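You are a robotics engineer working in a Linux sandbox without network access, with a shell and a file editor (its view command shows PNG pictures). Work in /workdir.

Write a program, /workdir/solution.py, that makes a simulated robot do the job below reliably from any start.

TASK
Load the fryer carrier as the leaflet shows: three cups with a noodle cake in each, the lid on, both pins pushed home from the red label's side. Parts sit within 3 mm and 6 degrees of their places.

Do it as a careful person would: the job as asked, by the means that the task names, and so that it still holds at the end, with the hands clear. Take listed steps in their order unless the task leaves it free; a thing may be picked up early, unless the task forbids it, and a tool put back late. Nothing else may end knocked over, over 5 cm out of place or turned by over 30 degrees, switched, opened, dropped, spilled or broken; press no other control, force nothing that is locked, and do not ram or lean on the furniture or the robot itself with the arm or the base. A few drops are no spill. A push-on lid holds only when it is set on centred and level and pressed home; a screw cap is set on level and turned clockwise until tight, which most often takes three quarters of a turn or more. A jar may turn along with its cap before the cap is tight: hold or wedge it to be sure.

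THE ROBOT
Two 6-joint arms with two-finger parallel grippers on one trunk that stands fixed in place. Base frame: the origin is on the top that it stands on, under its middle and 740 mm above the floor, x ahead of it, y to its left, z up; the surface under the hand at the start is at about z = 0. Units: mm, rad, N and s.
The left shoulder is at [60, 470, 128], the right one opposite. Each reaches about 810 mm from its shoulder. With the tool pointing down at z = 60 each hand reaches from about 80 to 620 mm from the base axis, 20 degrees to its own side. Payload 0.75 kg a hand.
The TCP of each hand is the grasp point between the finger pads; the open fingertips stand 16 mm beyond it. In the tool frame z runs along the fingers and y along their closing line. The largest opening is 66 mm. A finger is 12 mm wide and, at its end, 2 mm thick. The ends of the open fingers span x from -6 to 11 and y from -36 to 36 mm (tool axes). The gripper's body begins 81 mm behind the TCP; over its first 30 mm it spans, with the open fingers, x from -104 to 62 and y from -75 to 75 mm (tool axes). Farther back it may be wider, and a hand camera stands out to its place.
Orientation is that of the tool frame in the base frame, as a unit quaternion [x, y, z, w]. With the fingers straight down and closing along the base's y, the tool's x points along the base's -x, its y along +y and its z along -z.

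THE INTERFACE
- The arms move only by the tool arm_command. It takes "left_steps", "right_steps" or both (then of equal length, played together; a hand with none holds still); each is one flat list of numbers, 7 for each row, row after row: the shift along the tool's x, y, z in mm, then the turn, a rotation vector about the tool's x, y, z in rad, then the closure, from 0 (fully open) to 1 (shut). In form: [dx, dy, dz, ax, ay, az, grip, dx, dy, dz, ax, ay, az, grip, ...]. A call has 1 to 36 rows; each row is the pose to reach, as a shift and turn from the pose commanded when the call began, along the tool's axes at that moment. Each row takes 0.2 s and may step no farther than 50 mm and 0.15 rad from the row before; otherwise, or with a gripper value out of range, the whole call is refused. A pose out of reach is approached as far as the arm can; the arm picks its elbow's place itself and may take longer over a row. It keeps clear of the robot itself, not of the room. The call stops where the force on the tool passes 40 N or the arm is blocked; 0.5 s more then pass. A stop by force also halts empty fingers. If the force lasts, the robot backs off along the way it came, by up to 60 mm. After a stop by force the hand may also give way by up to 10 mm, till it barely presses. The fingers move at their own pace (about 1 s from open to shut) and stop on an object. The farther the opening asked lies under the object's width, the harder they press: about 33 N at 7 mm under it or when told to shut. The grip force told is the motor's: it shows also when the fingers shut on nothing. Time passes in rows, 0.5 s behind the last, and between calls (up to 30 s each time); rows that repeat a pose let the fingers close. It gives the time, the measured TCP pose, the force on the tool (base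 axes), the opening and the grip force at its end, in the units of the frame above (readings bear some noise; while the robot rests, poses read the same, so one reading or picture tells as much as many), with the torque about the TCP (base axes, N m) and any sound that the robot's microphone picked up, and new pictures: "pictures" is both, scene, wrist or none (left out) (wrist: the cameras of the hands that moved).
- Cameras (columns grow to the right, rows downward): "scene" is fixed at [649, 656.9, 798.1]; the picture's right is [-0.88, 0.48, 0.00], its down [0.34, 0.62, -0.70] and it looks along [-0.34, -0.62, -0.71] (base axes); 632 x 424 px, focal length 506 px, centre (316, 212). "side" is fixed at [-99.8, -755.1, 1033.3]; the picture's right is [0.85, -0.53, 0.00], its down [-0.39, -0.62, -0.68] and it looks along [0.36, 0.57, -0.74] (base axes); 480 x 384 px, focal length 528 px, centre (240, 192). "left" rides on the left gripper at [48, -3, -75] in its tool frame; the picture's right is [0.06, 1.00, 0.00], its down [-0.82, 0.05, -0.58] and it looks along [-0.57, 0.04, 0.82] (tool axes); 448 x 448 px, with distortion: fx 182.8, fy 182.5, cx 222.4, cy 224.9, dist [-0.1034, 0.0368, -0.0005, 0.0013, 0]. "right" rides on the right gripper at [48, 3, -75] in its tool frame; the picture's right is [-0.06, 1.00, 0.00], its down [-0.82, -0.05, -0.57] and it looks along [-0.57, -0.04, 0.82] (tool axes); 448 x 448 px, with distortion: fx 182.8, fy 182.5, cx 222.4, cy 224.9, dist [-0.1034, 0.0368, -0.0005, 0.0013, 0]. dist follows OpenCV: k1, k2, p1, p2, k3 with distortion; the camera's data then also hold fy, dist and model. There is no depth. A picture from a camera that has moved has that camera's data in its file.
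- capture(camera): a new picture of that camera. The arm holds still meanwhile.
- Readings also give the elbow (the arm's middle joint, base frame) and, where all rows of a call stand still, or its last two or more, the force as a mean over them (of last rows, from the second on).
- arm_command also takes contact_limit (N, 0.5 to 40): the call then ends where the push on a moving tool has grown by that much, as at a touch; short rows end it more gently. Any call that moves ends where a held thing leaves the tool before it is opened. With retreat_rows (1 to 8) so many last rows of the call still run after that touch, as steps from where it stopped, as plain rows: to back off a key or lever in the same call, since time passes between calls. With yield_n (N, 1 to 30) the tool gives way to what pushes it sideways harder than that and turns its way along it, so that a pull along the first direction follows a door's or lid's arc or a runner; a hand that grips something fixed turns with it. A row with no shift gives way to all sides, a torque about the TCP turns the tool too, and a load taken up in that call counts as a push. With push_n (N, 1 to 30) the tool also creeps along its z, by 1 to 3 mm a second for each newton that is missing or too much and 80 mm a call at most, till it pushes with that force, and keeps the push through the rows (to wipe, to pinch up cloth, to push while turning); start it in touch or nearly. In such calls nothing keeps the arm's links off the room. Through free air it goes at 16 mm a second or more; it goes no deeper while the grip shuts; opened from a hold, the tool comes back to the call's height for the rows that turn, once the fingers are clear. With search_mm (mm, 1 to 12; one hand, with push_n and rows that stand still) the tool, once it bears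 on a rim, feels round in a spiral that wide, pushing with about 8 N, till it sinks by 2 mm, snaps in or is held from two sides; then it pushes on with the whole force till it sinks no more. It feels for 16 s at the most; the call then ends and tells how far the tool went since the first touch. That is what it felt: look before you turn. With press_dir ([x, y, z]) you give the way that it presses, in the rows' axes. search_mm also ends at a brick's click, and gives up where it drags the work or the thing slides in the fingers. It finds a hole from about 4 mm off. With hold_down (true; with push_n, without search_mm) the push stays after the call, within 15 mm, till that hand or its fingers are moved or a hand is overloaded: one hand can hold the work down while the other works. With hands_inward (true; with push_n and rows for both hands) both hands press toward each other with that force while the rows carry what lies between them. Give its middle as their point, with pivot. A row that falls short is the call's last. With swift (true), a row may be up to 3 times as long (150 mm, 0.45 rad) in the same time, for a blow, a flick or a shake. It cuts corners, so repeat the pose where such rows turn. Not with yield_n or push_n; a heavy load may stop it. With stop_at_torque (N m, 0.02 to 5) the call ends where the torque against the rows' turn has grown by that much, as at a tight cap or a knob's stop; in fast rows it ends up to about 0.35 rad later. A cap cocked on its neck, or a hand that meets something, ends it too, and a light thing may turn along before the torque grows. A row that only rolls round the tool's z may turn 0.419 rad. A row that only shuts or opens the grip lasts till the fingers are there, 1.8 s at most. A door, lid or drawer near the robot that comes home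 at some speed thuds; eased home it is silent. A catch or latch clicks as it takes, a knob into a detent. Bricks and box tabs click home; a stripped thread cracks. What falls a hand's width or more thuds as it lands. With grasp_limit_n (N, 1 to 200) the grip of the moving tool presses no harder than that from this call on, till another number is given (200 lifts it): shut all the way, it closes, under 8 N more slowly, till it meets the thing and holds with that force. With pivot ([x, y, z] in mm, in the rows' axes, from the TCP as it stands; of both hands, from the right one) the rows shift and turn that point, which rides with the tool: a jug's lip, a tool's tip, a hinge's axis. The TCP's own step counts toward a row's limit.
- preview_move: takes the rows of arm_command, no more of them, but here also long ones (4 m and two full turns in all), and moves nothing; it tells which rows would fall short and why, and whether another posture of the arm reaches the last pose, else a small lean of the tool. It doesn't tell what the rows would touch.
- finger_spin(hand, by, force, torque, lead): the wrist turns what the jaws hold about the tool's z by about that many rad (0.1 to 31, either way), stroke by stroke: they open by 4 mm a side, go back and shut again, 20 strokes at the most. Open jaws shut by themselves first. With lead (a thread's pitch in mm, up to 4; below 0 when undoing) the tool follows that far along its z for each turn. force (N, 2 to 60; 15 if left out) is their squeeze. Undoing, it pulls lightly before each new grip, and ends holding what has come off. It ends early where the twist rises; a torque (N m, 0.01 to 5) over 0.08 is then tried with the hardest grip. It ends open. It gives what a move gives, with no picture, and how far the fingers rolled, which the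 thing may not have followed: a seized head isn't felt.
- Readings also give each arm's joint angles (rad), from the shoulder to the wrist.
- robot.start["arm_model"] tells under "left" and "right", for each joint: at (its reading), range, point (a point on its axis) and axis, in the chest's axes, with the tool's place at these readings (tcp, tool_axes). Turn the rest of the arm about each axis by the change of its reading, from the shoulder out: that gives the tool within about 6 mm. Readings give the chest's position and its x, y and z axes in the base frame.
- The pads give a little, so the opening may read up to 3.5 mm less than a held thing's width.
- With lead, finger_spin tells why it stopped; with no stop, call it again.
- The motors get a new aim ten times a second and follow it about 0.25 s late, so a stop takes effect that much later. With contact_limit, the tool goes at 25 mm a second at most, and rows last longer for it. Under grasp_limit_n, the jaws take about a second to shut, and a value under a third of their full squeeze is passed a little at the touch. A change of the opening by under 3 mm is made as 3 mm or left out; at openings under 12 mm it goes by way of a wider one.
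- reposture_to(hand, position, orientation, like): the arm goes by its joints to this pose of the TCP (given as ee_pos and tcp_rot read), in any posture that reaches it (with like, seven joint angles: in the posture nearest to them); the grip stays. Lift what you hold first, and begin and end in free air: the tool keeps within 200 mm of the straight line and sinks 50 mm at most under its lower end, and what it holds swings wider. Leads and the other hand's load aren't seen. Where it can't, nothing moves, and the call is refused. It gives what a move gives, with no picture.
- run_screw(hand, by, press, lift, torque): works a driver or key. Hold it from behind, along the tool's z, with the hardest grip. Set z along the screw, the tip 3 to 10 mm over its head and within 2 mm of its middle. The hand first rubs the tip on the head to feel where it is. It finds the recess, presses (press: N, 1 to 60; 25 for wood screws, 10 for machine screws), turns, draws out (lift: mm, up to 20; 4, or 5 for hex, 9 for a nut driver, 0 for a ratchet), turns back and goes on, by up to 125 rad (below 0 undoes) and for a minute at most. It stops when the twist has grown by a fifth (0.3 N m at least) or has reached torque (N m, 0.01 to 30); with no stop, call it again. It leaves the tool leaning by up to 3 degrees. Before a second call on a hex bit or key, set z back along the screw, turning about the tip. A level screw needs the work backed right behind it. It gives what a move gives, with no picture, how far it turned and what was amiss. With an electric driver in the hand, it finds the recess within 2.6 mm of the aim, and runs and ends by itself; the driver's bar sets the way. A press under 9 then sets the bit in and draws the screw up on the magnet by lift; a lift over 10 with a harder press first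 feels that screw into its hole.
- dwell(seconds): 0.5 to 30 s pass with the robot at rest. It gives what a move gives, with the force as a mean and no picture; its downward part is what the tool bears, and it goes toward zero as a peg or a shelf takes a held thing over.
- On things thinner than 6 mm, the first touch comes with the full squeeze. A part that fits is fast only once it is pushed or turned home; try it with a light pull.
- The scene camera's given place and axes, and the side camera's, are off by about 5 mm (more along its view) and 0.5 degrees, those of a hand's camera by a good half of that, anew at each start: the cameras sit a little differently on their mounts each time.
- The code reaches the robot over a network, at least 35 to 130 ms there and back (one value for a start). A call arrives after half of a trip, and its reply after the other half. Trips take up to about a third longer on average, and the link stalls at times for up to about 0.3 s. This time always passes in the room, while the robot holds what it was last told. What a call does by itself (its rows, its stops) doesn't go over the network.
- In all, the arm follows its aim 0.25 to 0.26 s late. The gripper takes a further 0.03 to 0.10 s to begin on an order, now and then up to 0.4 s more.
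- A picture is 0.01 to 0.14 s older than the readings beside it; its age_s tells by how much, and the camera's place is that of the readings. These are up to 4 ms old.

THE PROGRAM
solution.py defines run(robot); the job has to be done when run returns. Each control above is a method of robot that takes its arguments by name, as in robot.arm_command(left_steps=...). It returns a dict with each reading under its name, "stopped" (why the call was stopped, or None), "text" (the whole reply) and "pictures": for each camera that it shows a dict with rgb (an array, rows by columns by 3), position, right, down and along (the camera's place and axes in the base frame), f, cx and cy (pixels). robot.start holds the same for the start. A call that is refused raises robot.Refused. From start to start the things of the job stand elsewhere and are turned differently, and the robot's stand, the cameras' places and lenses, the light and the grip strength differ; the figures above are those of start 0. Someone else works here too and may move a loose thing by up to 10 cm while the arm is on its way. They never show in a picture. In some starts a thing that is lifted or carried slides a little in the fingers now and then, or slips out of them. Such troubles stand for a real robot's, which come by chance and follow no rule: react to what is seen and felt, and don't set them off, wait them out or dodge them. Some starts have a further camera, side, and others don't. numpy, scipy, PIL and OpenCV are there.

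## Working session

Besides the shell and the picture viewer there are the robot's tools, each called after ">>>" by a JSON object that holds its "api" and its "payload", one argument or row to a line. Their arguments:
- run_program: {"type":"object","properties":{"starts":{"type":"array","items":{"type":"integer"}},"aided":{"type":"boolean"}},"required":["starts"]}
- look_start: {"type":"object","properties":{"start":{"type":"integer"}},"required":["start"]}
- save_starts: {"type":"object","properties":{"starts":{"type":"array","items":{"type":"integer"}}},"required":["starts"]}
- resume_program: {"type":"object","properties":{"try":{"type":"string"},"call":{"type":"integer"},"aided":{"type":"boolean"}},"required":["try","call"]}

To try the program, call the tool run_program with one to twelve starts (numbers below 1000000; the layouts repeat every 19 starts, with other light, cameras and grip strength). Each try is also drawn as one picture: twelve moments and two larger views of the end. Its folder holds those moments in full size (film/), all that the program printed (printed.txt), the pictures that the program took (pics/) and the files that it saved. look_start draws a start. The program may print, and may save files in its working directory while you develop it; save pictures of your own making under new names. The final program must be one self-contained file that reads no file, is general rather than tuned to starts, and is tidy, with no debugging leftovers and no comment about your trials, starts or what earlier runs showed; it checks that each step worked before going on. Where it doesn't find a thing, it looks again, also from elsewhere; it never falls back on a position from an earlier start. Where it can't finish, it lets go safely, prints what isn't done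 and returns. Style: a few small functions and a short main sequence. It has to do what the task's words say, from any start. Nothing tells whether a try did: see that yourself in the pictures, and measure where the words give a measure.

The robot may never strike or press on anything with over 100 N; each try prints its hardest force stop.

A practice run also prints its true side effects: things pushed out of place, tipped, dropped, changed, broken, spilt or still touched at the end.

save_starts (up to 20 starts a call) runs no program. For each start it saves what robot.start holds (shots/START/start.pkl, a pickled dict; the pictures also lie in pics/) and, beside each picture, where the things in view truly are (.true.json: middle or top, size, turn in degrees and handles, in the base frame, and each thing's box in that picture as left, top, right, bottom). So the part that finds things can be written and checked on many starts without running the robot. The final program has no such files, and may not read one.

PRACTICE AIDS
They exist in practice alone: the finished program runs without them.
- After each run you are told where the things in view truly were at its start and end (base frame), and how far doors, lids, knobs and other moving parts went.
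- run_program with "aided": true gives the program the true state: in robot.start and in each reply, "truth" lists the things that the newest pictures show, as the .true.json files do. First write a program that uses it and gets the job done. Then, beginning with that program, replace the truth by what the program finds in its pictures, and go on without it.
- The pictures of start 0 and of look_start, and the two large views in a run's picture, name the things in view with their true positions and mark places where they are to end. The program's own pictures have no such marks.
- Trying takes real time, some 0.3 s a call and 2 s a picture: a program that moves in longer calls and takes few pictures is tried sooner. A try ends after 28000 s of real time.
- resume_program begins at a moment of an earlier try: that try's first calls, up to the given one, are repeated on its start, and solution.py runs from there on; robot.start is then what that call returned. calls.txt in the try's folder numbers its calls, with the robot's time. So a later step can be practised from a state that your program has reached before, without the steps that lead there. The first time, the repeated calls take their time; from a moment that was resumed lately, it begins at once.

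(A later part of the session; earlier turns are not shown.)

```bash
cd /workdir && cat src/p8_job.py
```

```text
# ---------------------------------------------------------------- the steps of the job

MIDDLE = (280, 0)


def pin_seat(y, depth=SHANK, roll=0):
    return frame((depth - 8 - PIN_TIP, y, HOLE), (roll, 0, 0))


def depth_of(seat):
    return seat[0, 3] + 8 + PIN_TIP


def seated(cell, kind, y):
    return next((thing for thing in cell.known(kind)
                 if thing.holder is cell.carrier and abs(thing.seat[1, 3] - y) < 20), None)


def is_in_place(cell, view, thing):
    """Whether the view shows a part at its seat; of a pin, it is noted how deep it is in."""
    if thing.kind is CAKE:
        return yellow_share(view, thing) > 0.5
    if thing.kind is PIN:
        pose, fit = cell.measure(view, thing, thing.pose(), spread((8, 1, 1), (12, 2, 2)))
        if fit:
            thing.seat[0, 3] = (inv(cell.carrier.pose()) @ pose)[0, 3]
        return fit and yellow_share(view, thing, 0, 5) > 0.6
    pose, fit = cell.measure(view, thing, thing.pose(), spread(1.5, 1.5))
    off = step_of(inv(thing.pose()) @ pose)
    return fit and norm(off[:2]) < 5 and abs(off[2]) < 7 and norm(off[3:5]) < 0.1


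def sits_at(cell, arm, thing, seat):
    """The view that shows a part at its seat in the carrier, or None. An arm that is given looks at once."""
    thing.attach(cell.carrier, seat)
    at_once, arm = [None] * bool(arm), arm or cell.nearest_arm(thing.pose())
    for _ in itertools.chain(at_once, visit(cell, arm, thing)):
        if is_in_place(cell, view := look(cell, arm, cell.carrier), thing):
            return view
    thing.lose()
    return None


def close_on_carrier(cell, arm, grip, opening, closing=0, force=200):
    """Bring the open fingers down to a pose on the carrier, and close them."""
    cell.go_above(arm, cell.carrier.pose() @ grip)
    arm.set_fingers(opening)
    look(cell, arm, cell.carrier)
    arm.slide(raised(cell.carrier.pose() @ grip, 30), 15)
    look(cell, arm, cell.carrier)
    pose = cell.carrier.pose() @ grip
    arm.settle(raised(pose, 20), (1, 1, 2))
    lower(arm, raised(pose, 1), 1.5)
    arm.settle(pose, (1.5, 1.5, 0.9), 5)
    arm.set_fingers(closing, force)
    arm.send([np.zeros(6)] * 3)
    cell.carrier.loosen(4, 2)


def coax_in(cell, cake, view):
    """While a cake is seen caught on its cup's rim, centre it between the fingers from one side after another."""
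    headings = [0, np.pi / 2, np.pi / 4, 3 * np.pi / 4]
    while yellow_share(view, cake, RIM - cake.seat[2, 3], 27) > 0.16:
        if not headings:
            raise Setback("the cake is caught on the rim")
        over_rim = flat(0, cake.seat[1, 3], RIM + 10, headings.pop())
        grips = [over_rim @ hand_down((0, 0, 0), heading + aside, pitch) @ inv(PINCH)
                 for heading in (0, np.pi) for aside in (0, -0.3, 0.3) for pitch in PITCHES]
        cost, arm, grip = cheapest((effort(cell, arm, cell.carrier.pose() @ grip, OPEN), arm, grip)
                                   for arm in cell.arms for grip in grips)
        if cost < np.inf:
            close_on_carrier(cell, arm, grip, OPEN, 46, GRASPS[CAKE].force)
            arm.set_fingers(OPEN)
            arm.rise(arm.pose()[2, 3] + 65)
            view = look(cell, arm, cell.carrier)


def bring(cell, kind, seat):
    """Bring a cup, a cake or the lid to its seat and let go of it; returns the arm and the part."""
    lowest = cell.carrier.pose() @ raised(seat, 25 * (kind is CAKE))
    arm = fetch(cell, kind, functools.partial(ways_to, cell, Thing(Belief(), kind), lowest)).arm
    thing, entry = arm.load, GRASPS[kind].entry
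    turn = best_turn(cell, arm, thing, lowest, inv(thing.seat))[1]

    def goal(above=0, aside=0):
        return cell.carrier.pose() @ flat(aside, 0, above) @ seat @ turn @ inv(thing.seat)

    cell.go_above(arm, goal(0, -70 * (kind is LID)))
    look(cell, arm, cell.carrier)
    if kind is LID:
        arm.slide(goal(max(entry + 10, arm.pose()[2, 3] - goal()[2, 3] - 15)), 15)
    arm.slide(goal(entry + 10), 15)
    look(cell, arm, cell.carrier)
    arm.settle(goal(entry), (0.8, 0.8, 2.5), 10)
    cell.carrier.loosen(1, 0.5)
    if kind is CAKE:
        release = goal(RIM + 5 - carry(goal(), hand_points(42))[:, 2].min())
        arrived = lower(arm, release, 3) and arm.settle(release, (1.2, 1.2, 2), 5)
        arrived = arrived or norm(gap_between(release, arm.pose())[:3]) < 3
    else:
        arrived = feel_in(arm, goal(entry - 13)) and lower(arm, goal(-1), 3)
        check_load(cell, arm, cell.capture(arm))
        arrived = arrived and (inv(cell.carrier.pose()) @ thing.pose())[2, 3] < seat[2, 3] + 4
    if not arrived:
        raise Setback(f"the {kind.name} doesn't go in")
    thing.attach(cell.carrier, seat @ turn)
    let_go(arm)
    return arm, thing


def set_in(cell, kind, y, height):
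    """Fill a seat, unless a part that got away already sits in it."""
    seat = flat(0, y, height)
    stray = seated(cell, kind, y) or next(iter(cell.missing(kind)), None)
    view = stray and sits_at(cell, None, stray, seat)
    view = view or sits_at(cell, *bring(cell, kind, seat), seat)
    if not view:
        raise Setback(f"the {kind.name} doesn't sit in its place")
    if kind is CAKE:
        coax_in(cell, seated(cell, CAKE, y), view)


def braces(cell, arm, y):
    """Ways to press the shut fingers on the lid, the nearer to the post the better: cost, pose and hull."""
    tips, options = inv(frame(FINGER[1] * (1, 0, 1))), []
    points = [(0, along, RIM + (31 if abs(along) < 28 else 4)) for along in (-75, -42, -15, 15, 42, 75)]
    for point, heading, pitch in itertools.product(points, np.arange(12) * np.pi / 6, (0.2, 0.45, 0.65, 0.85)):
        grip = hand_down(point, heading, pitch) @ tips
        cost = effort(cell, arm, cell.carrier.pose() @ raised(grip, 8), 0) + abs(point[1] - y) / 35
        if cost < np.inf and (joints := arm.solve(cell.carrier.pose() @ grip)) is not None:
            options.append((cost, grip, arm.hull(joints, 0)))
    return sorted(options, key=lambda option: option[0])


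def ways_to_post(cell, y, holds):
    """Ways to feed a pin into the post while the other hand holds the carrier down."""
    ways, braces_of, gap = [], functools.cache(lambda arm: braces(cell, arm, y)), GRASPS[PIN].opening
    for (arm, grip), roll in itertools.product(holds, (0, -0.25, 0.25)):
        poses = [cell.carrier.pose() @ raised(pin_seat(y, depth, roll), up) @ grip
                 for depth, up in ((20, 0), (-12, 0), (-12, 70))]
        cost = max(effort(cell, arm, pose, gap) for pose in poses) + 6 * abs(roll) + 3 * (grip[0, 0] > 0)
        if cost < np.inf:
            hull, best = np.vstack([arm.hull(arm.solve(pose), gap) for pose in poses]), (np.inf,)
            for more, hold, other_hull in braces_of(cell.other(arm)):
                room = room_between(hull, other_hull) if more < best[0] else 0
                best = cheapest([best, (more + 10 / room if room > 1 else np.inf, hold)])
            ways += [Way(cost + best[0], arm, grip, roll=roll, brace=best[1])] if best[0] < np.inf else []
    return ways


def brace(cell, arm, grip):
    """Hold the carrier down by pressing the shut fingers on the lid."""
    cell.go_above(arm, cell.carrier.pose() @ grip)
    look(cell, arm, cell.carrier)
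    arm.set_fingers(0, 10)
    pose = cell.carrier.pose() @ grip
    arm.slide(raised(pose, 45), 15)
    arm.settle(raised(pose, 35), (3, 3, 5))
    arm.bracing = True
    lower(arm, pose, 2)
    arm.send([np.zeros(6)] * 10, push_n=25, hold_down=True, press_dir=[float(v) for v in -arm.pose()[2, :3]])
    cell.carrier.loosen(6, 1.5)


def unbrace(arm):
    if arm.bracing:
        arm.bracing = False
        arm.rise(CRUISE - 10)
        arm.set_fingers(OPEN)


def feed_pin(cell, arm, y, roll, lift):
    """Push the pin at its hole for as long as it advances, giving way up and down; returns how deep it got."""
    seat, depths = arm.load.seat, []

    def goal(depth):
        return cell.carrier.pose() @ raised(pin_seat(y, depth, roll), lift) @ inv(seat)

    def reached():
        return depth_of(inv(cell.carrier.pose()) @ arm.pose() @ seat)

    arm.settle(goal(-2.5), (1.2, 1.2, 0.7), 8, carry(seat, (PIN_TIP, 0, 0)))
    while True:
        for _ in range(2):
            arm.slide(goal(reached() + 3), 3)
        upward = cell.reply[arm.side + "_force"][2]
        lift += 0.3 * (np.clip(upward, -9, 9) - np.clip(upward, -4, 4))
        look(cell, arm, cell.carrier)
        depths.append(reached())
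        if norm(step_of(inv(seat) @ arm.load.seat)[3:]) > 0.25:
            raise Setback("the pin has turned in the fingers")
        missed = len(depths) > 1 and depths[-1] < 1.5
        if missed or depths[-1] > 18 or len(depths) > 3 and depths[-1] < depths[-4] + 2.5:
            return depths[-1]


def look_across(cell, arm):
    """Measure the held pin's height and slope, which its own hand's camera tells badly, with the other camera."""
    view, pin = cell.capture(cell.other(arm)), arm.load
    if shown_length(view, pin) > 40 and cell.observe(view, cell.carrier, 1, 0.5):
        pose, fit = cell.measure(view, pin, pin.pose(), spread((1.5, 0.4, 2.5), (2, 5, 0.5)))
        if fit:
            pin.seat = inv(arm.pose()) @ pose


def draw_back(cell, arm):
    depth = depth_of(inv(cell.carrier.pose()) @ arm.pose() @ arm.grasped)
    arm.settle(flat(*cell.carrier.pose()[:2, 0] * -max(1.5 * depth + 9, 1)) @ arm.pose(), 2.5, 5)


def insert_pin(cell, arm, y, roll):
    """Put the pin so far into its post that the gripper can span its head and the post."""
    def before_hole(distance):
        return cell.carrier.pose() @ pin_seat(y, -distance, roll) @ inv(arm.load.seat)

    cell.go_above(arm, before_hole(12))
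    look(cell, arm, cell.carrier)
    arm.slide(raised(before_hole(12), 12), 15)
    arm.slide(before_hole(9), 3)
    for lift in (0, 2, -2, 4, -4):
        look(cell, arm, cell.carrier)
        look_across(cell, arm)
        try:
            depth = feed_pin(cell, arm, y, roll, lift)
        except Setback:
            draw_back(cell, arm)
            raise
        if depth > 12:
            arm.load.attach(cell.carrier, pin_seat(y, depth, roll))
            return let_go(arm)
        draw_back(cell, arm)
    raise Setback("the pin doesn't go in")


def plan_squeeze(cell, y, depth):
    """The arm and its pose on the carrier for one finger on the pin's head and one behind the post, over the hole."""
    span = 16 + PIN_HEAD + PIN_TIP - depth
    grips = [frame((8 - span / 2, y, HOLE), (tilt, 0, 0)) @ frame(turn=(0, -0.11, 0))
             @ hand_down((0, 0, 3), heading) @ frame((-3.5, 0, -16))
             for tilt in np.linspace(-0.75, 0.75, 11) for heading in (-np.pi / 2, np.pi / 2)]
    return cheapest((effort(cell, arm, cell.carrier.pose() @ grip, OPEN, cell.known(PIN)), arm, grip)
                    for arm in cell.arms for grip in grips)


def squeeze_pin(cell, pin, y):
    """Push the pin home; the fingers' gap and a picture tell that it is."""
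    cost, arm, grip = plan_squeeze(cell, y, depth_of(pin.seat))
    if cost == np.inf:
        raise Setback("a pin is out of reach")
    close_on_carrier(cell, arm, grip, OPEN)
    gap = arm.gap
    arm.set_fingers(min(gap + 12, OPEN))
    arm.rise(arm.pose()[2, 3] + 45, 8)
    if not (sits_at(cell, arm, pin, pin_seat(y)) and 38 < gap < 41.5 and depth_of(pin.seat) > SHANK - 2):
        raise Setback("the pin is not home")


def pin_effort(cell, posts, shift):
    """How awkward the worst of these posts, or of the loose pins, would be with the carrier shifted."""
    cell.belief.state[cell.carrier.slot] += shift
    pose, riders = cell.carrier.pose(), [thing for thing in cell.things if cell.carrier in (thing, thing.holder)]
    cost, holds = np.inf, holds_on(cell, PIN)
    if not any(shift) or cell.room_for(CARRIER, pose, riders) > 8:
        costs = [plan_pick(cell, pin, pin.pose(), [Way(0, *hold) for hold in holds]).cost for pin in cell.loose(PIN)]
        for y in posts:
            feeding = 0 if seated(cell, PIN, y) else cheapest(ways_to_post(cell, y, holds))[0]
            costs.append(feeding + plan_squeeze(cell, y, 20)[0])
        cost = min(max(costs), 100 + norm(pose[:2, 3] - MIDDLE))
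    cell.belief.state[cell.carrier.slot] -= shift
    return cost


def ease_carrier(cell, posts):
    """Where a post can't be worked on well, draw the carrier a little way by the lid's knob."""
    cost, lid = pin_effort(cell, posts, np.zeros(3)), seated(cell, LID, 0)
    if cost < (100 if cell.carrier_drawn else 15):
        return
    shifts = [35 * np.array((np.cos(angle), np.sin(angle), 0)) for angle in np.arange(8) * np.pi / 4]
    eased, shift = cheapest((pin_effort(cell, posts, shift), shift) for shift in shifts)
    if eased + 2 < cost:
        ways = ways_to(cell, lid, raised(frame(shift) @ lid.pose(), 10), holds_on(cell, LID))
        plan = plan_pick(cell, lid, lid.pose(), ways)
        if not plan.way:
            raise Setback("the carrier can't be drawn nearer")
        arm = plan.way.arm
        close_on_carrier(cell, arm, lid.seat @ plan.grip, GRASPS[LID].opening)
        arm.slide(frame(shift) @ arm.pose(), 4)
        cell.carrier.put(frame(shift) @ cell.carrier.pose(), 6, 4)
        cell.carrier_drawn = True
        arm.set_fingers(GRASPS[LID].opening)
        arm.rise(arm.pose()[2, 3] + 65)
        look(cell, arm, cell.carrier)


def lock(cell, y):
    for arm in cell.arms:
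        empty_hand(cell, arm)
    if cell.missing(PIN) and not seated(cell, PIN, y):
        sits_at(cell, None, cell.missing(PIN)[0], pin_seat(y, 24))
    ease_carrier(cell, [post for post in POSTS if post >= y])
    if not seated(cell, PIN, y):
        way = fetch(cell, PIN, functools.partial(ways_to_post, cell, y))
        brace(cell, cell.other(way.arm), way.brace)
        insert_pin(cell, way.arm, y, way.roll)
        cell.park(way.arm)
        unbrace(cell.other(way.arm))
    squeeze_pin(cell, seated(cell, PIN, y), y)


def get_ready(cell):
    """Find everything, and calibrate both arms on the carrier."""
    for thing in cell.things:
        thing.lose()
    views = search(cell, [], (CARRIER,))
    identify(cell, views, (LEAFLET,))
    for arm in cell.arms:
        calibrate(cell, arm)
    identify(cell, views, (LEAFLET, DISH))
    search(cell, views, PARTS)


def clear_hand(cell, arm):
    """Lift the hand clear, letting go of anything but a load that it holds well."""
    unbrace(arm)
    for height, wider in ((0, 15), (CRUISE + 40, OPEN)):
        arm.rise(height)
        if arm.load and not is_holding(arm, cell.capture(arm)):
            arm.load.lose(dropped=True)
            arm.load = None
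        if not arm.load and arm.gap < OPEN - 5:
            arm.set_fingers(min(arm.gap + wider, OPEN))


def recover(cell):
    """Get the hands clear and look for whatever has been lost."""
    cell.moved_last.troubled.append(cell.moved_last.joints)
    for arm in sorted(cell.arms, key=lambda arm: arm.bracing):
        arm.setbacks += 1
        clear_hand(cell, arm)
    search(cell, [cell.capture(arm) for arm in cell.arms], PARTS)


def withdraw(cell):
    for arm in cell.arms:
        empty_hand(cell, arm)
        cell.park(arm)


def works(cell, step, *arguments):
    try:
        step(cell, *arguments)
    except (Setback, cell.robot.Refused, np.linalg.LinAlgError) as trouble:
        print("Setback:", trouble)
        return False
    return True


def attempt(cell, step, *arguments):
    """Try a step until it works, recovering in between; False if it never does."""
    for _ in range(7):
        if works(cell, step, *arguments):
            return True
        if not any(works(cell, recover) for _ in range(3)):
            break
    return False


def run(robot):
    cell = Cell(robot)
    for arm in cell.arms:
        find_fingers(cell, arm, View(robot.start["pictures"][arm.side], arm))
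    steps = [("finding the parts", get_ready),
             *[(f"cup {k}", set_in, CUP, y, FLOOR) for k, y in enumerate(WELLS, 1)],
             *[(f"cake {k}", set_in, CAKE, y, FLOOR + 3.5) for k, y in enumerate(WELLS, 1)],
             ("lid", set_in, LID, 0, RIM),
             *[(f"pin {k}", lock, y) for k, y in enumerate(POSTS, 1)]]
    while steps and attempt(cell, *steps[0][1:]):
        print("Done:", steps.pop(0)[0])
    if steps:
        print("Not done:", ", ".join(step[0] for step in steps))
    attempt(cell, withdraw)
```

```bash
cd /workdir && cat src/p2_view.py src/p3_belief.py src/p4_arm.py
```

```text
# ---------------------------------------------------------------- pictures

GOOD = 0.5


def given_pose(picture):
    pose = np.eye(4)
    pose[:3] = np.array([picture[key] for key in ("right", "down", "along", "position")]).T
    return twist(step_of(pose))


def white_balance(picture):
    """Gains that turn the table, the greenest of what a camera sees on its plane, into a set grey."""
    view = View(picture)
    points = carry(inv(view.given), [(x, y, 0) for x in range(100, 550, 10) for y in range(-450, 450, 10)])
    cells = view.cells(points[view.shows(points)])
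    greenness = -view.lab()[cells][:, 1]
    return 165 / np.median(picture["rgb"][cells][greenness >= np.percentile(greenness, 60)], axis=0)


def score_of(support, lengths, slopes):
    """The share of an outline that lies on edges; less where hardly any edge stops it from sliding some way."""
    share = support @ lengths / lengths.sum()
    held, whole = (slopes.T * lengths * support) @ slopes, (slopes.T * lengths) @ slopes
    slack = 0.002 * np.trace(whole) * np.eye(3)
    return min(share, np.linalg.eigvals(inv(whole + slack) @ (held + share * slack)).real.min() + 0.27)


class View:
    """One picture, and fits of outlines to its edges. Poses here are in the camera's frame."""

    def __init__(self, picture, arm=None, gains=1.0, hands=()):
        self.picture, self.arm, self.hands, self.given = picture, arm, hands, given_pose(picture)
        self.size = np.array(picture["rgb"].shape[1::-1])
        self.gains = gains / max(np.max(gains), 1)
        self.joints = arm.joints if arm else None
        self.masked = self.finger_mask() if arm else np.zeros(self.size[::-1], bool)

    def camera(self, state=None):
        return self.arm.tool(self.joints, state) @ self.arm.mount(state) if self.arm else self.given

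    def project(self, points):
        lens = self.picture
        depth = np.maximum(points[..., 2], 1)
        x, y = points[..., 0] / depth, points[..., 1] / depth
        k1, k2, p1, p2 = (float(k) for k in lens.get("dist", np.zeros(5))[:4])
        r = np.minimum(x * x + y * y, 6)
        bulge = 1 + k1 * r + k2 * r * r
        u = lens["f"] * (x * bulge + 2 * p1 * x * y + p2 * (r + 2 * x * x)) + lens["cx"]
        v = lens.get("fy", lens["f"]) * (y * bulge + 2 * p2 * x * y + p1 * (r + 2 * y * y)) + lens["cy"]
        return np.stack([u, v], -1)

    def cells(self, points):
        """Rows and columns of the points' pixels; what is outside lands on the border."""
        pixel = np.clip(self.project(points) + 0.5, 0, self.size - 1).astype(int)
        return pixel[..., 1], pixel[..., 0]

    def shows(self, points):
        pixel = self.project(points)
        inside = (points[..., 2] > 15) & (pixel > 3).all(-1) & (pixel < self.size - 4).all(-1)
        return inside & ~self.masked[self.cells(points)]

    def finger_mask(self):
        mask = np.zeros(self.size[::-1], np.uint8)
        mask[340:] = 1
        ridge, tip, heel, root = FINGER
        blade = [tip, heel, root, (10, 40, -65), 1.4 * ridge - 0.4 * tip, tip]
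        knuckle = [root, (26, 7, -42), (26, 30, -42), (28, 33, -52), (25, 50, -65), root]
        for corners, side in itertools.product((blade, knuckle), (-1, 1)):
            points = (path(corners)[:, :3] + (0, self.arm.gap / 2, 0)) * (1, side, 1)
            pixels = self.project(carry(inv(self.arm.mount()), points))
            cv2.fillPoly(mask, [np.clip(pixels, -2000, 2000).astype(np.int32)], 1)
        return cv2.dilate(mask, np.ones((9, 9), np.uint8)) > 0

    def lab(self, gains=1.0):
        return cv2.cvtColor(np.float32(self.picture["rgb"] / 255 * gains), cv2.COLOR_RGB2Lab)

    def colour(self, name):
        """From 0 to 1: how yellow, as noodles and brass are, or how red each pixel is."""
        light, a, b = cv2.split(cv2.GaussianBlur(self.lab(self.gains), (0, 0), 0.7))
        strength = b - 0.6 * abs(a - 4) if name == "yellow" else 0.5 * (a - abs(b - 0.5 * a)) - 4
        return np.clip((strength / (light + 25) - 0.025) / 0.17, 0, 1)

    @functools.lru_cache(4)
    def gradients(self, layer):
        if layer == "yellow":
            solid = cv2.morphologyEx(self.colour(layer), cv2.MORPH_CLOSE, np.ones((5, 5), np.uint8))
            image = cv2.GaussianBlur(cv2.merge([solid * 30] * 3), (0, 0), 2)
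        else:
            image = cv2.GaussianBlur(self.lab() * np.float32([1, 2, 1.2]), (0, 0), 0.6)
        return [cv2.Sobel(image, cv2.CV_32F, k, 1 - k, scale=1 / 8) for k in (1, 0)]

    @functools.lru_cache(2)
    def edges(self, layer):
        """For each pixel and each of 12 directions: how much an edge runs through it."""
        gx, gy = self.gradients(layer)
        xx, xy, yy = (cv2.GaussianBlur(g.sum(2), (0, 0), 0.7) for g in (gx * gx, gx * gy, gy * gy))
        angle, size = np.arctan2(2 * xy, xx - yy) / 2, np.sqrt(np.hypot(xx - yy, 2 * xy))
        v, u = np.indices(size.shape, np.float32)
        beside = [cv2.remap(size, u + s * np.cos(angle), v + s * np.sin(angle), cv2.INTER_LINEAR) for s in (-1, 1)]
        edge = (size >= np.maximum(*beside)) * (size > 0.7) * ~self.masked * size ** 2 / (size ** 2 + 4)
        away = angle[..., None] - np.arange(12, dtype=np.float32) * np.pi / 12
        return edge[..., None] * np.exp(5 * np.cos(2 * away) - 5)

    @functools.lru_cache(4)
    def edge_map(self, layer, blur):
        """The same for edges that run nearby, beyond mere clutter."""
        near = np.tanh(cv2.GaussianBlur(self.edges(layer), (0, 0), blur) * 3 * blur)
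        near -= 0.7 * near.mean(2, keepdims=True) + 0.1
        near[self.masked] = near[[0, -1]] = near[:, [0, -1]] = 0
        return near

    def strokes(self, pose, outline):
        """The strokes in the picture: points, pixels, normals, lengths, and how a step moves them."""
        points = carry(pose, outline[:, :3])
        pixels = self.project(points)
        along = (self.project(points + 0.05 * outline[:, 3:] @ pose[:3, :3].T) - pixels) / 0.05
        lengths = norm(along, axis=1) + 1e-9
        normals = np.c_[-along[:, 1], along[:, 0]] / lengths[:, None]
        slope = np.stack([((self.project(points + 0.05 * e) - pixels) * normals).sum(1) / 0.05
                          for e in np.eye(3)], 1)
        return points, pixels, normals, np.minimum(lengths, 6), np.c_[slope, np.cross(points, slope)]

    def edges_across(self, layer, pixels, normals, span):
        """Offsets and strengths of the edges that each normal crosses."""
        offsets = np.arange(-span, span + 0.1, 0.5)
        across = 0
        for aside in (-1.2, 0, 1.2):
            at = (pixels + aside * normals[:, ::-1] * (1, -1))[:, None] + offsets[:, None] * normals[:, None]
            gx, gy = (cv2.remap(g, at.astype(np.float32), None, cv2.INTER_CUBIC) for g in self.gradients(layer))
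            across = across + (gx * normals[:, None, :1] + gy * normals[:, None, 1:]) / 3
        size = norm(across, axis=2)
        a, b, c = size[:, :-2], size[:, 1:-1], size[:, 2:]
        peak = (b > a) & (b >= c) & (b > 0.6)
        return offsets[1:-1] + peak * (a - c) / np.minimum(a - 2 * b + c, -1e-6) / 4, peak * b ** 2 / (b ** 2 + 4)

    def rough_poses(self, outline, layer, guess, cov):
        """The best few poses of a random search around the guess."""
        outline = outline[self.shows(carry(guess, outline[:, :3]))]
        if len(outline) < 10:
            return []
        points, _, normals, _, slopes = self.strokes(guess, outline[::1 + len(outline) // 220])
        direction = np.round(np.arctan2(normals[:, 1], normals[:, 0]) / np.pi * 12).astype(int) % 12
        motion, prior = slopes.T @ slopes / len(slopes), inv(cov)

        def merit(steps, blur):
            turned = points @ Rotation.from_rotvec(steps[:, 3:]).as_matrix().transpose(0, 2, 1)
            cells = self.cells((turned + steps[:, None, :3]).astype(np.float32))
            return self.edge_map(layer, blur)[(*cells, direction)].mean(1) - 0.004 * (steps @ prior * steps).sum(1)

        steps, seeds = RANDOM.multivariate_normal(np.zeros(6), cov, 3000), [np.zeros(6)]
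        for step in steps[np.argsort(-merit(steps, 4))[:300]]:
            if len(seeds) < 12 and all((step - seed) @ motion @ (step - seed) > 9 for seed in seeds):
                seeds.append(step)
        seeds = np.array(seeds)
        for blur in (4, 4, 2.5, 2.5, 2.5, 1.5, 1.5, 1.5):
            scatter = np.linalg.cholesky(inv(motion * 8 / blur ** 2 + 4 * prior))
            trials = seeds[:, None] + RANDOM.normal(size=(len(seeds), 50, 6)) @ scatter.T
            trials[:, 0] = seeds
            merits = merit(trials.reshape(-1, 6), blur).reshape(len(seeds), -1)
            seeds = trials[np.arange(len(seeds)), merits.argmax(1)]
        return [twist(seeds[k]) @ guess for k in np.argsort(-merits.max(1))[:3]]

    def polish(self, outline_at, layer, pose, guess, cov):
        fit, prior = Fit(guess), inv(cov)
        ragged = 2.2 * self.picture["f"] / norm(guess[:3, 3]) if layer == "yellow" else 0
        for blur in np.hypot((2, 1.4, 1, 0.8, 0.8), ragged):
            outline = outline_at(pose)
            outline = outline[self.shows(carry(pose, outline[:, :3]))]
            if len(outline) < 10:
                return Fit(guess)
            _, pixels, normals, lengths, slopes = self.strokes(pose, outline)
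            offsets, strengths = self.edges_across(layer, pixels, normals, int(3 * blur + 2))
            step, so_far = np.zeros(6), step_of(pose @ inv(guess))
            for _ in range(6):
                pull = strengths * np.exp(-0.5 * ((offsets - (slopes @ step)[:, None]) / blur) ** 2)
                total = pull.sum(1) + 1e-9
                support = total / (total + 0.25)
                weighed = slopes.T * support * lengths / (20 * blur ** 2)
                fit.information, evidence = weighed @ slopes, weighed @ ((pull * offsets).sum(1) / total)
                step = np.linalg.solve(4 * fit.information + prior, 4 * evidence - prior @ so_far)
            pose = twist(step) @ pose
        so_far = step_of(pose @ inv(guess))
        fit.pose, fit.evidence = pose, evidence - fit.information @ step
        fit.length, fit.score = lengths.sum(), score_of(support, lengths, slopes[:, :3])
        fit.merit = fit.score - 0.004 * so_far @ prior @ so_far
        return fit

    def fit(self, outline_at, layer, guess, cov):
        """Fit an outline, given as a function of the pose, near a guess of known covariance."""
        starts = [guess] + self.rough_poses(outline_at(guess), layer, guess, cov)
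        return max((self.polish(outline_at, layer, pose, guess, cov) for pose in starts), key=lambda f: f.merit)


class Fit:
    """A fitted pose, the share of the outline that lies on edges, and what the edges tell of the pose."""

    def __init__(self, pose):
        self.pose, self.score, self.merit, self.length = pose, 0.0, -1.0, 0.0
        self.information, self.evidence = np.zeros((6, 6)), np.zeros(6)

    def __bool__(self):
        return bool(self.score > GOOD and self.length > 35)


# ---------------------------------------------------------------- what is known

class Belief:
    """A Kalman filter over the errors of the arms and the places of the things."""

    def __init__(self):
        self.state, self.cov = np.zeros(0), np.zeros((0, 0))

    def add(self, mean, deviation):
        slot = len(self.state) + np.arange(len(mean))
        self.state, self.cov = np.r_[self.state, mean], np.pad(self.cov, (0, len(mean)))
        self.loosen(slot, deviation)
        return slot

    def loosen(self, slot, deviation):
        self.cov[slot, slot] += np.square(deviation)

    def reset(self, slot, mean):
        self.state[slot] = mean
        self.cov[slot] = self.cov[:, slot] = 0

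    def slopes(self, seen, slots, state):
        """How the pose that seen(state) predicts moves with the state."""
        back, slopes = inv(seen(state)), np.zeros((6, len(state)))
        for k in slots:
            slopes[:, k] = step_of(seen(state + 1e-3 * (np.arange(len(state)) == k)) @ back) / 1e-3
        return slopes

    def expected_spread(self, seen, slots, noise):
        slopes = self.slopes(seen, slots, self.state)
        return slopes @ self.cov @ slopes.T + noise

    def learn(self, seen, slots, noise, fit):
        state = self.state
        for _ in range(3):
            slopes = self.slopes(seen, slots, state)
            expected = slopes @ self.cov @ slopes.T + noise
            surprise = step_of(fit.pose @ inv(seen(state))) + slopes @ (state - self.state)
            gain = self.cov @ slopes.T @ inv(fit.information @ expected + np.eye(6))
            state = self.state + gain @ (fit.information @ surprise + fit.evidence)
        cov = self.cov - gain @ fit.information @ slopes @ self.cov
        self.state, self.cov = state, (cov + cov.T) / 2


class Thing:
    """A thing that rests on its own, rides in a hand, or sits in the carrier."""

    def __init__(self, belief, kind):
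        self.belief, self.kind = belief, kind
        self.slot = belief.add(np.zeros(3), np.zeros(3))
        self.found, self.holder, self.seat = False, None, None
        self.tilt, self.ground, self.dropped = 0.0, 0.0, False

    def put(self, spot, shift, degrees, tilt=0.0):
        """Take it to rest at a spot, which is a level pose on its ground."""
        self.found, self.holder, self.tilt, self.ground = True, None, tilt, spot[2, 3]
        self.belief.reset(self.slot, (*spot[:2, 3], yaw_of(spot)))
        self.loosen(shift, degrees)

    def loosen(self, shift, degrees):
        self.belief.loosen(self.slot, (shift, shift, np.radians(degrees) * (len(self.kind.yaws(self.tilt, 1)) > 1)))

    def attach(self, holder, seat):
        self.found, self.holder, self.seat = True, holder, seat

    def lose(self, dropped=False):
        """Forget where it is. A round thing that was dropped may be tipped over."""
        self.found, self.holder = False, None
        self.dropped |= dropped and self.kind.turns == ROUND

    def spot(self, state=None):
        x, y, yaw = (self.belief.state if state is None else state)[self.slot]
        return flat(x, y, self.ground, yaw)

    def pose(self, state=None):
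        return self.holder.pose() @ self.seat if self.holder else self.spot(state) @ self.kind.resting(self.tilt)


# ---------------------------------------------------------------- arms

JOINTS = [0, 1, 3, 4, 5, 6]
STRETCH = 585
OPEN = 66.0


class Arm:
    """Kinematics with the learnt errors, and moves that allow for the joints' friction."""

    def __init__(self, cell, side):
        self.cell, self.side, self.belief = cell, side, cell.belief
        model, chest = cell.reply["arm_model"][side], np.array(cell.reply["chest position"])
        self.zero = np.array(model["at"])[JOINTS]
        self.limits = np.array(model["range"])[JOINTS] + (0.1, -0.1)
        self.pivots = np.array(model["point"])[JOINTS] + chest
        self.axes = np.array([axis / norm(axis) for axis in np.array(model["axis"])[JOINTS]])
        self.rest = frame(model["tcp"] + chest, turn_of(np.array(model["tool_axes"]).T))
        self.shoulder, self.wrist_length = self.pivots[1], norm(self.rest[:3, 3] - self.pivots[4])
        self.given_mount = inv(self.chain(self.joints)[0]) @ given_pose(cell.reply["pictures"][side])
        degrees = np.radians([1, 1.2, 1.2, 3, 3, 3] + [0.35] * 6 + [0.4] * 3)
        self.slot = self.belief.add(np.zeros(21), np.r_[degrees, 3, 3, 3, np.radians([0.3] * 3)])
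        self.play, self.opening, self.load, self.bracing = np.zeros(6), OPEN, None, False
        self.grasped, self.setbacks, self.troubled = None, 0, []

    @property
    def joints(self):
        return np.array(self.cell.reply[self.side + "_joint angles"])[JOINTS]

    @property
    def gap(self):
        return self.cell.reply[self.side + "_finger_gap"]

    def chain(self, joints):
        """The ideal arm's tool pose, its Jacobian, and a point on each joint's axis."""
        pose, axes, pivots = np.eye(4), [], []
        for axis, pivot, angle in zip(self.axes, self.pivots, joints - self.zero):
            axes.append(pose[:3, :3] @ axis)
            pivots.append(carry(pose, pivot))
            joint = frame(turn=axis * angle)
            joint[:3, 3] = pivot - joint[:3, :3] @ pivot
            pose = pose @ joint
        pose = pose @ self.rest
        return pose, np.vstack([np.cross(axes, pose[:3, 3] - pivots).T, np.transpose(axes)]), pivots

    def error(self, joints, state=None):
        """How far the joints truly stand from their readings: offset, scale and sag."""
        learnt = (self.belief.state if state is None else state)[self.slot]
        error = learnt[:6] + learnt[6:12] * (joints - (1, 0.3, 1.3, 0, 1.5, 0.5))
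        error[[1, 2, 4]] += learnt[12:15] * np.sin(np.cumsum(joints[[1, 2, 4]]))
        return error

    def tool(self, joints, state=None):
        return self.chain(joints + self.error(joints, state))[0]

    def pose(self):
        return self.tool(self.joints)

    def mount(self, state=None):
        return self.given_mount @ twist((self.belief.state if state is None else state)[self.slot[15:]])

    def hull(self, joints, gap):
        """Spheres around the hand and the forearm: a centre and a radius each."""
        tool, _, pivots = self.chain(joints + self.error(joints))
        hand = carry(tool, hand_points(round(gap)))
        links = path([pivots[2], pivots[4], carry(tool, (0, 0, -115))], 35)[:, :3]
        return np.vstack([np.c_[hand, np.zeros(len(hand))], np.c_[links, np.full(len(links), 42)]])

    def stretch(self, pose):
        return norm(carry(pose, (0, 0, -self.wrist_length)) - self.shoulder)

    def bearing(self, point):
        return np.arctan2(point[1] - self.shoulder[1], point[0] - self.shoulder[0])

    def lean_into_reach(self, pose):
        """The pose with its fingers swung outward just enough to be reached."""
        bearing = self.bearing(pose[:3, 3])
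        axis = np.array((np.sin(bearing), -np.cos(bearing), 0))
        for lean in np.radians(np.arange(0, 60, 0.5)):
            leaning = frame(turn=axis * lean) @ pose
            leaning[:3, 3] = pose[:3, 3]
            if self.stretch(leaning) <= STRETCH:
                return leaning
        return pose

    def solve(self, pose, near=None):
        """Joint readings that bring the tool to the pose, or None."""
        pose = self.lean_into_reach(pose)
        joints = np.array((self.bearing(pose[:3, 3]) * self.axes[0, 2], 0.2, 1.4, 0, 1.5, 0))
        if near is None:
            joints[5] = step_of(inv(self.chain(joints)[0]) @ pose)[5] * np.sign(self.chain(joints)[1][5, 5]) * -1
        else:
            joints = near + self.error(near)
        for _ in range(25):
            reached, jacobian, _ = self.chain(joints)
            step = np.linalg.solve(jacobian, gap_between(pose, reached))
            joints = joints + step * min(1, 0.4 / (abs(step).max() + 1e-12))
            if abs(step).max() < 1e-4:
                if near is None:
                    joints[5] = (joints[5] + np.pi) % (2 * np.pi) - np.pi
                joints = joints - self.error(joints - self.error(joints))
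                return joints if (joints > self.limits[:, 0]).all() and (joints < self.limits[:, 1]).all() else None
        return None

    def softness(self, joints):
        """How far the command lies beyond the joints: by their sag, and either way by their friction."""
        lever = abs(self.chain(joints)[1][2, 1]) / 300
        return np.array([(0, 15 - 17 * lever, 0, 0, -4, 0), (2.2, 6.5 + 7.5 * lever, 8, 2.5, 3.5, 3.5)]) / 1000

    def send(self, rows, **options):
        closure = float(np.clip(1 - self.opening / OPEN, 0, 1))
        numbers = [float(number) for row in rows for number in (*row, closure)]
        self.cell.moved_last = self
        self.cell.reply = self.cell.robot.arm_command(**{self.side + "_steps": numbers}, **options)
        return self.cell.reply["stopped"]

    def follow(self, course):
        """Run through joint readings, a row each."""
        while course:
            start = before = self.joints
            play, (sag, friction) = self.play, self.softness(start)
            back, rows = inv(self.chain(start + sag + play * friction)[0]), []
            while course and len(rows) < 34 and (not rows or norm(rows[-1][3:]) < 2.4):
                joints, course = course[0], course[1:]
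                play, (sag, friction) = np.clip(play + (joints - before) / 0.0012, -1, 1), self.softness(joints)
                target = step_of(back @ self.chain(joints + sag + play * friction)[0])
                last, before = rows[-1] if rows else np.zeros(6), joints
                parts = int(max(norm((target - last)[:3]) / 48, norm((target - last)[3:]) / 0.145)) + 1
                rows += list(np.linspace(last, target, parts + 1)[1:])
            stopped = self.send(rows + rows[-1:])
            moved, short = self.joints - start, (before - self.joints) / friction
            slid = (abs(moved) > 0.0025) & (moved * play > 0)
            self.play = np.clip(play + short * np.where(slid, 0.4, 1), -1, 1)
            self.belief.loosen(self.slot[:6], np.radians(0.06) * np.sqrt(abs(moved)))
            if stopped:
                self.play = np.zeros(6)
                raise Setback(f"the {self.side} arm {stopped}")

    def line_to(self, pose, pace):
        """The joint readings on the straight way to a pose, pace mm apart; None where it is out of reach."""
        start, course = self.pose(), [self.joints]
        way = gap_between(pose, start)
        count = int(max(norm(way[:3]) / pace, norm(way[3:]) / 0.1)) + 1
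        for share in np.arange(1, count + 1) / count:
            between = frame(turn=share * way[3:]) @ start
            between[:3, 3] = start[:3, 3] + share * way[:3]
            course.append(self.solve(between, course[-1]))
            if course[-1] is None:
                return None
        return course[1:]

    def slide(self, pose, pace=12.0):
        course = self.line_to(pose, pace)
        if not course:
            raise Setback("the way is out of reach")
        self.follow(course)

    def settle(self, pose, within, tries=8, point=(0, 0, 0)):
        """Go to the pose until a point of the tool is off by less than within, given along each base axis."""
        pose = self.lean_into_reach(pose)
        for _ in range(tries):
            miss = carry(pose, point) - carry(self.pose(), point)
            if norm(miss / within) < 1 and norm(gap_between(pose, self.pose())[3:]) < 0.025:
                return True
            self.slide(pose)
        return False

    def rise(self, height, pace=15.0):
        """Go up to a height: straight or, where the arm can't, by its shoulder."""
        pose = raised(self.pose(), height - self.pose()[2, 3])
        for _ in range(3):
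            if self.pose()[2, 3] < height - 12:
                by_shoulder = [self.joints - (0, 0.05 * k, 0, 0, 0, 0) for k in range(1, 5)]
                self.follow(self.line_to(pose, pace) or by_shoulder)

    def wiggle(self, radius):
        """Go round a small level circle, keeping whatever push the hand has."""
        pose, angles = self.pose(), np.linspace(0, 2 * np.pi, 10)
        poses = [flat(radius * np.cos(a), radius * np.sin(a)) @ pose for a in angles] + [pose]
        self.follow([joints for pose in poses if (joints := self.solve(pose, self.joints)) is not None])

    def set_fingers(self, opening, force=200):
        self.opening = opening
        if self.send([np.zeros(6)] * 4, grasp_limit_n=force):
            self.send([np.zeros(6)] * 3)
```

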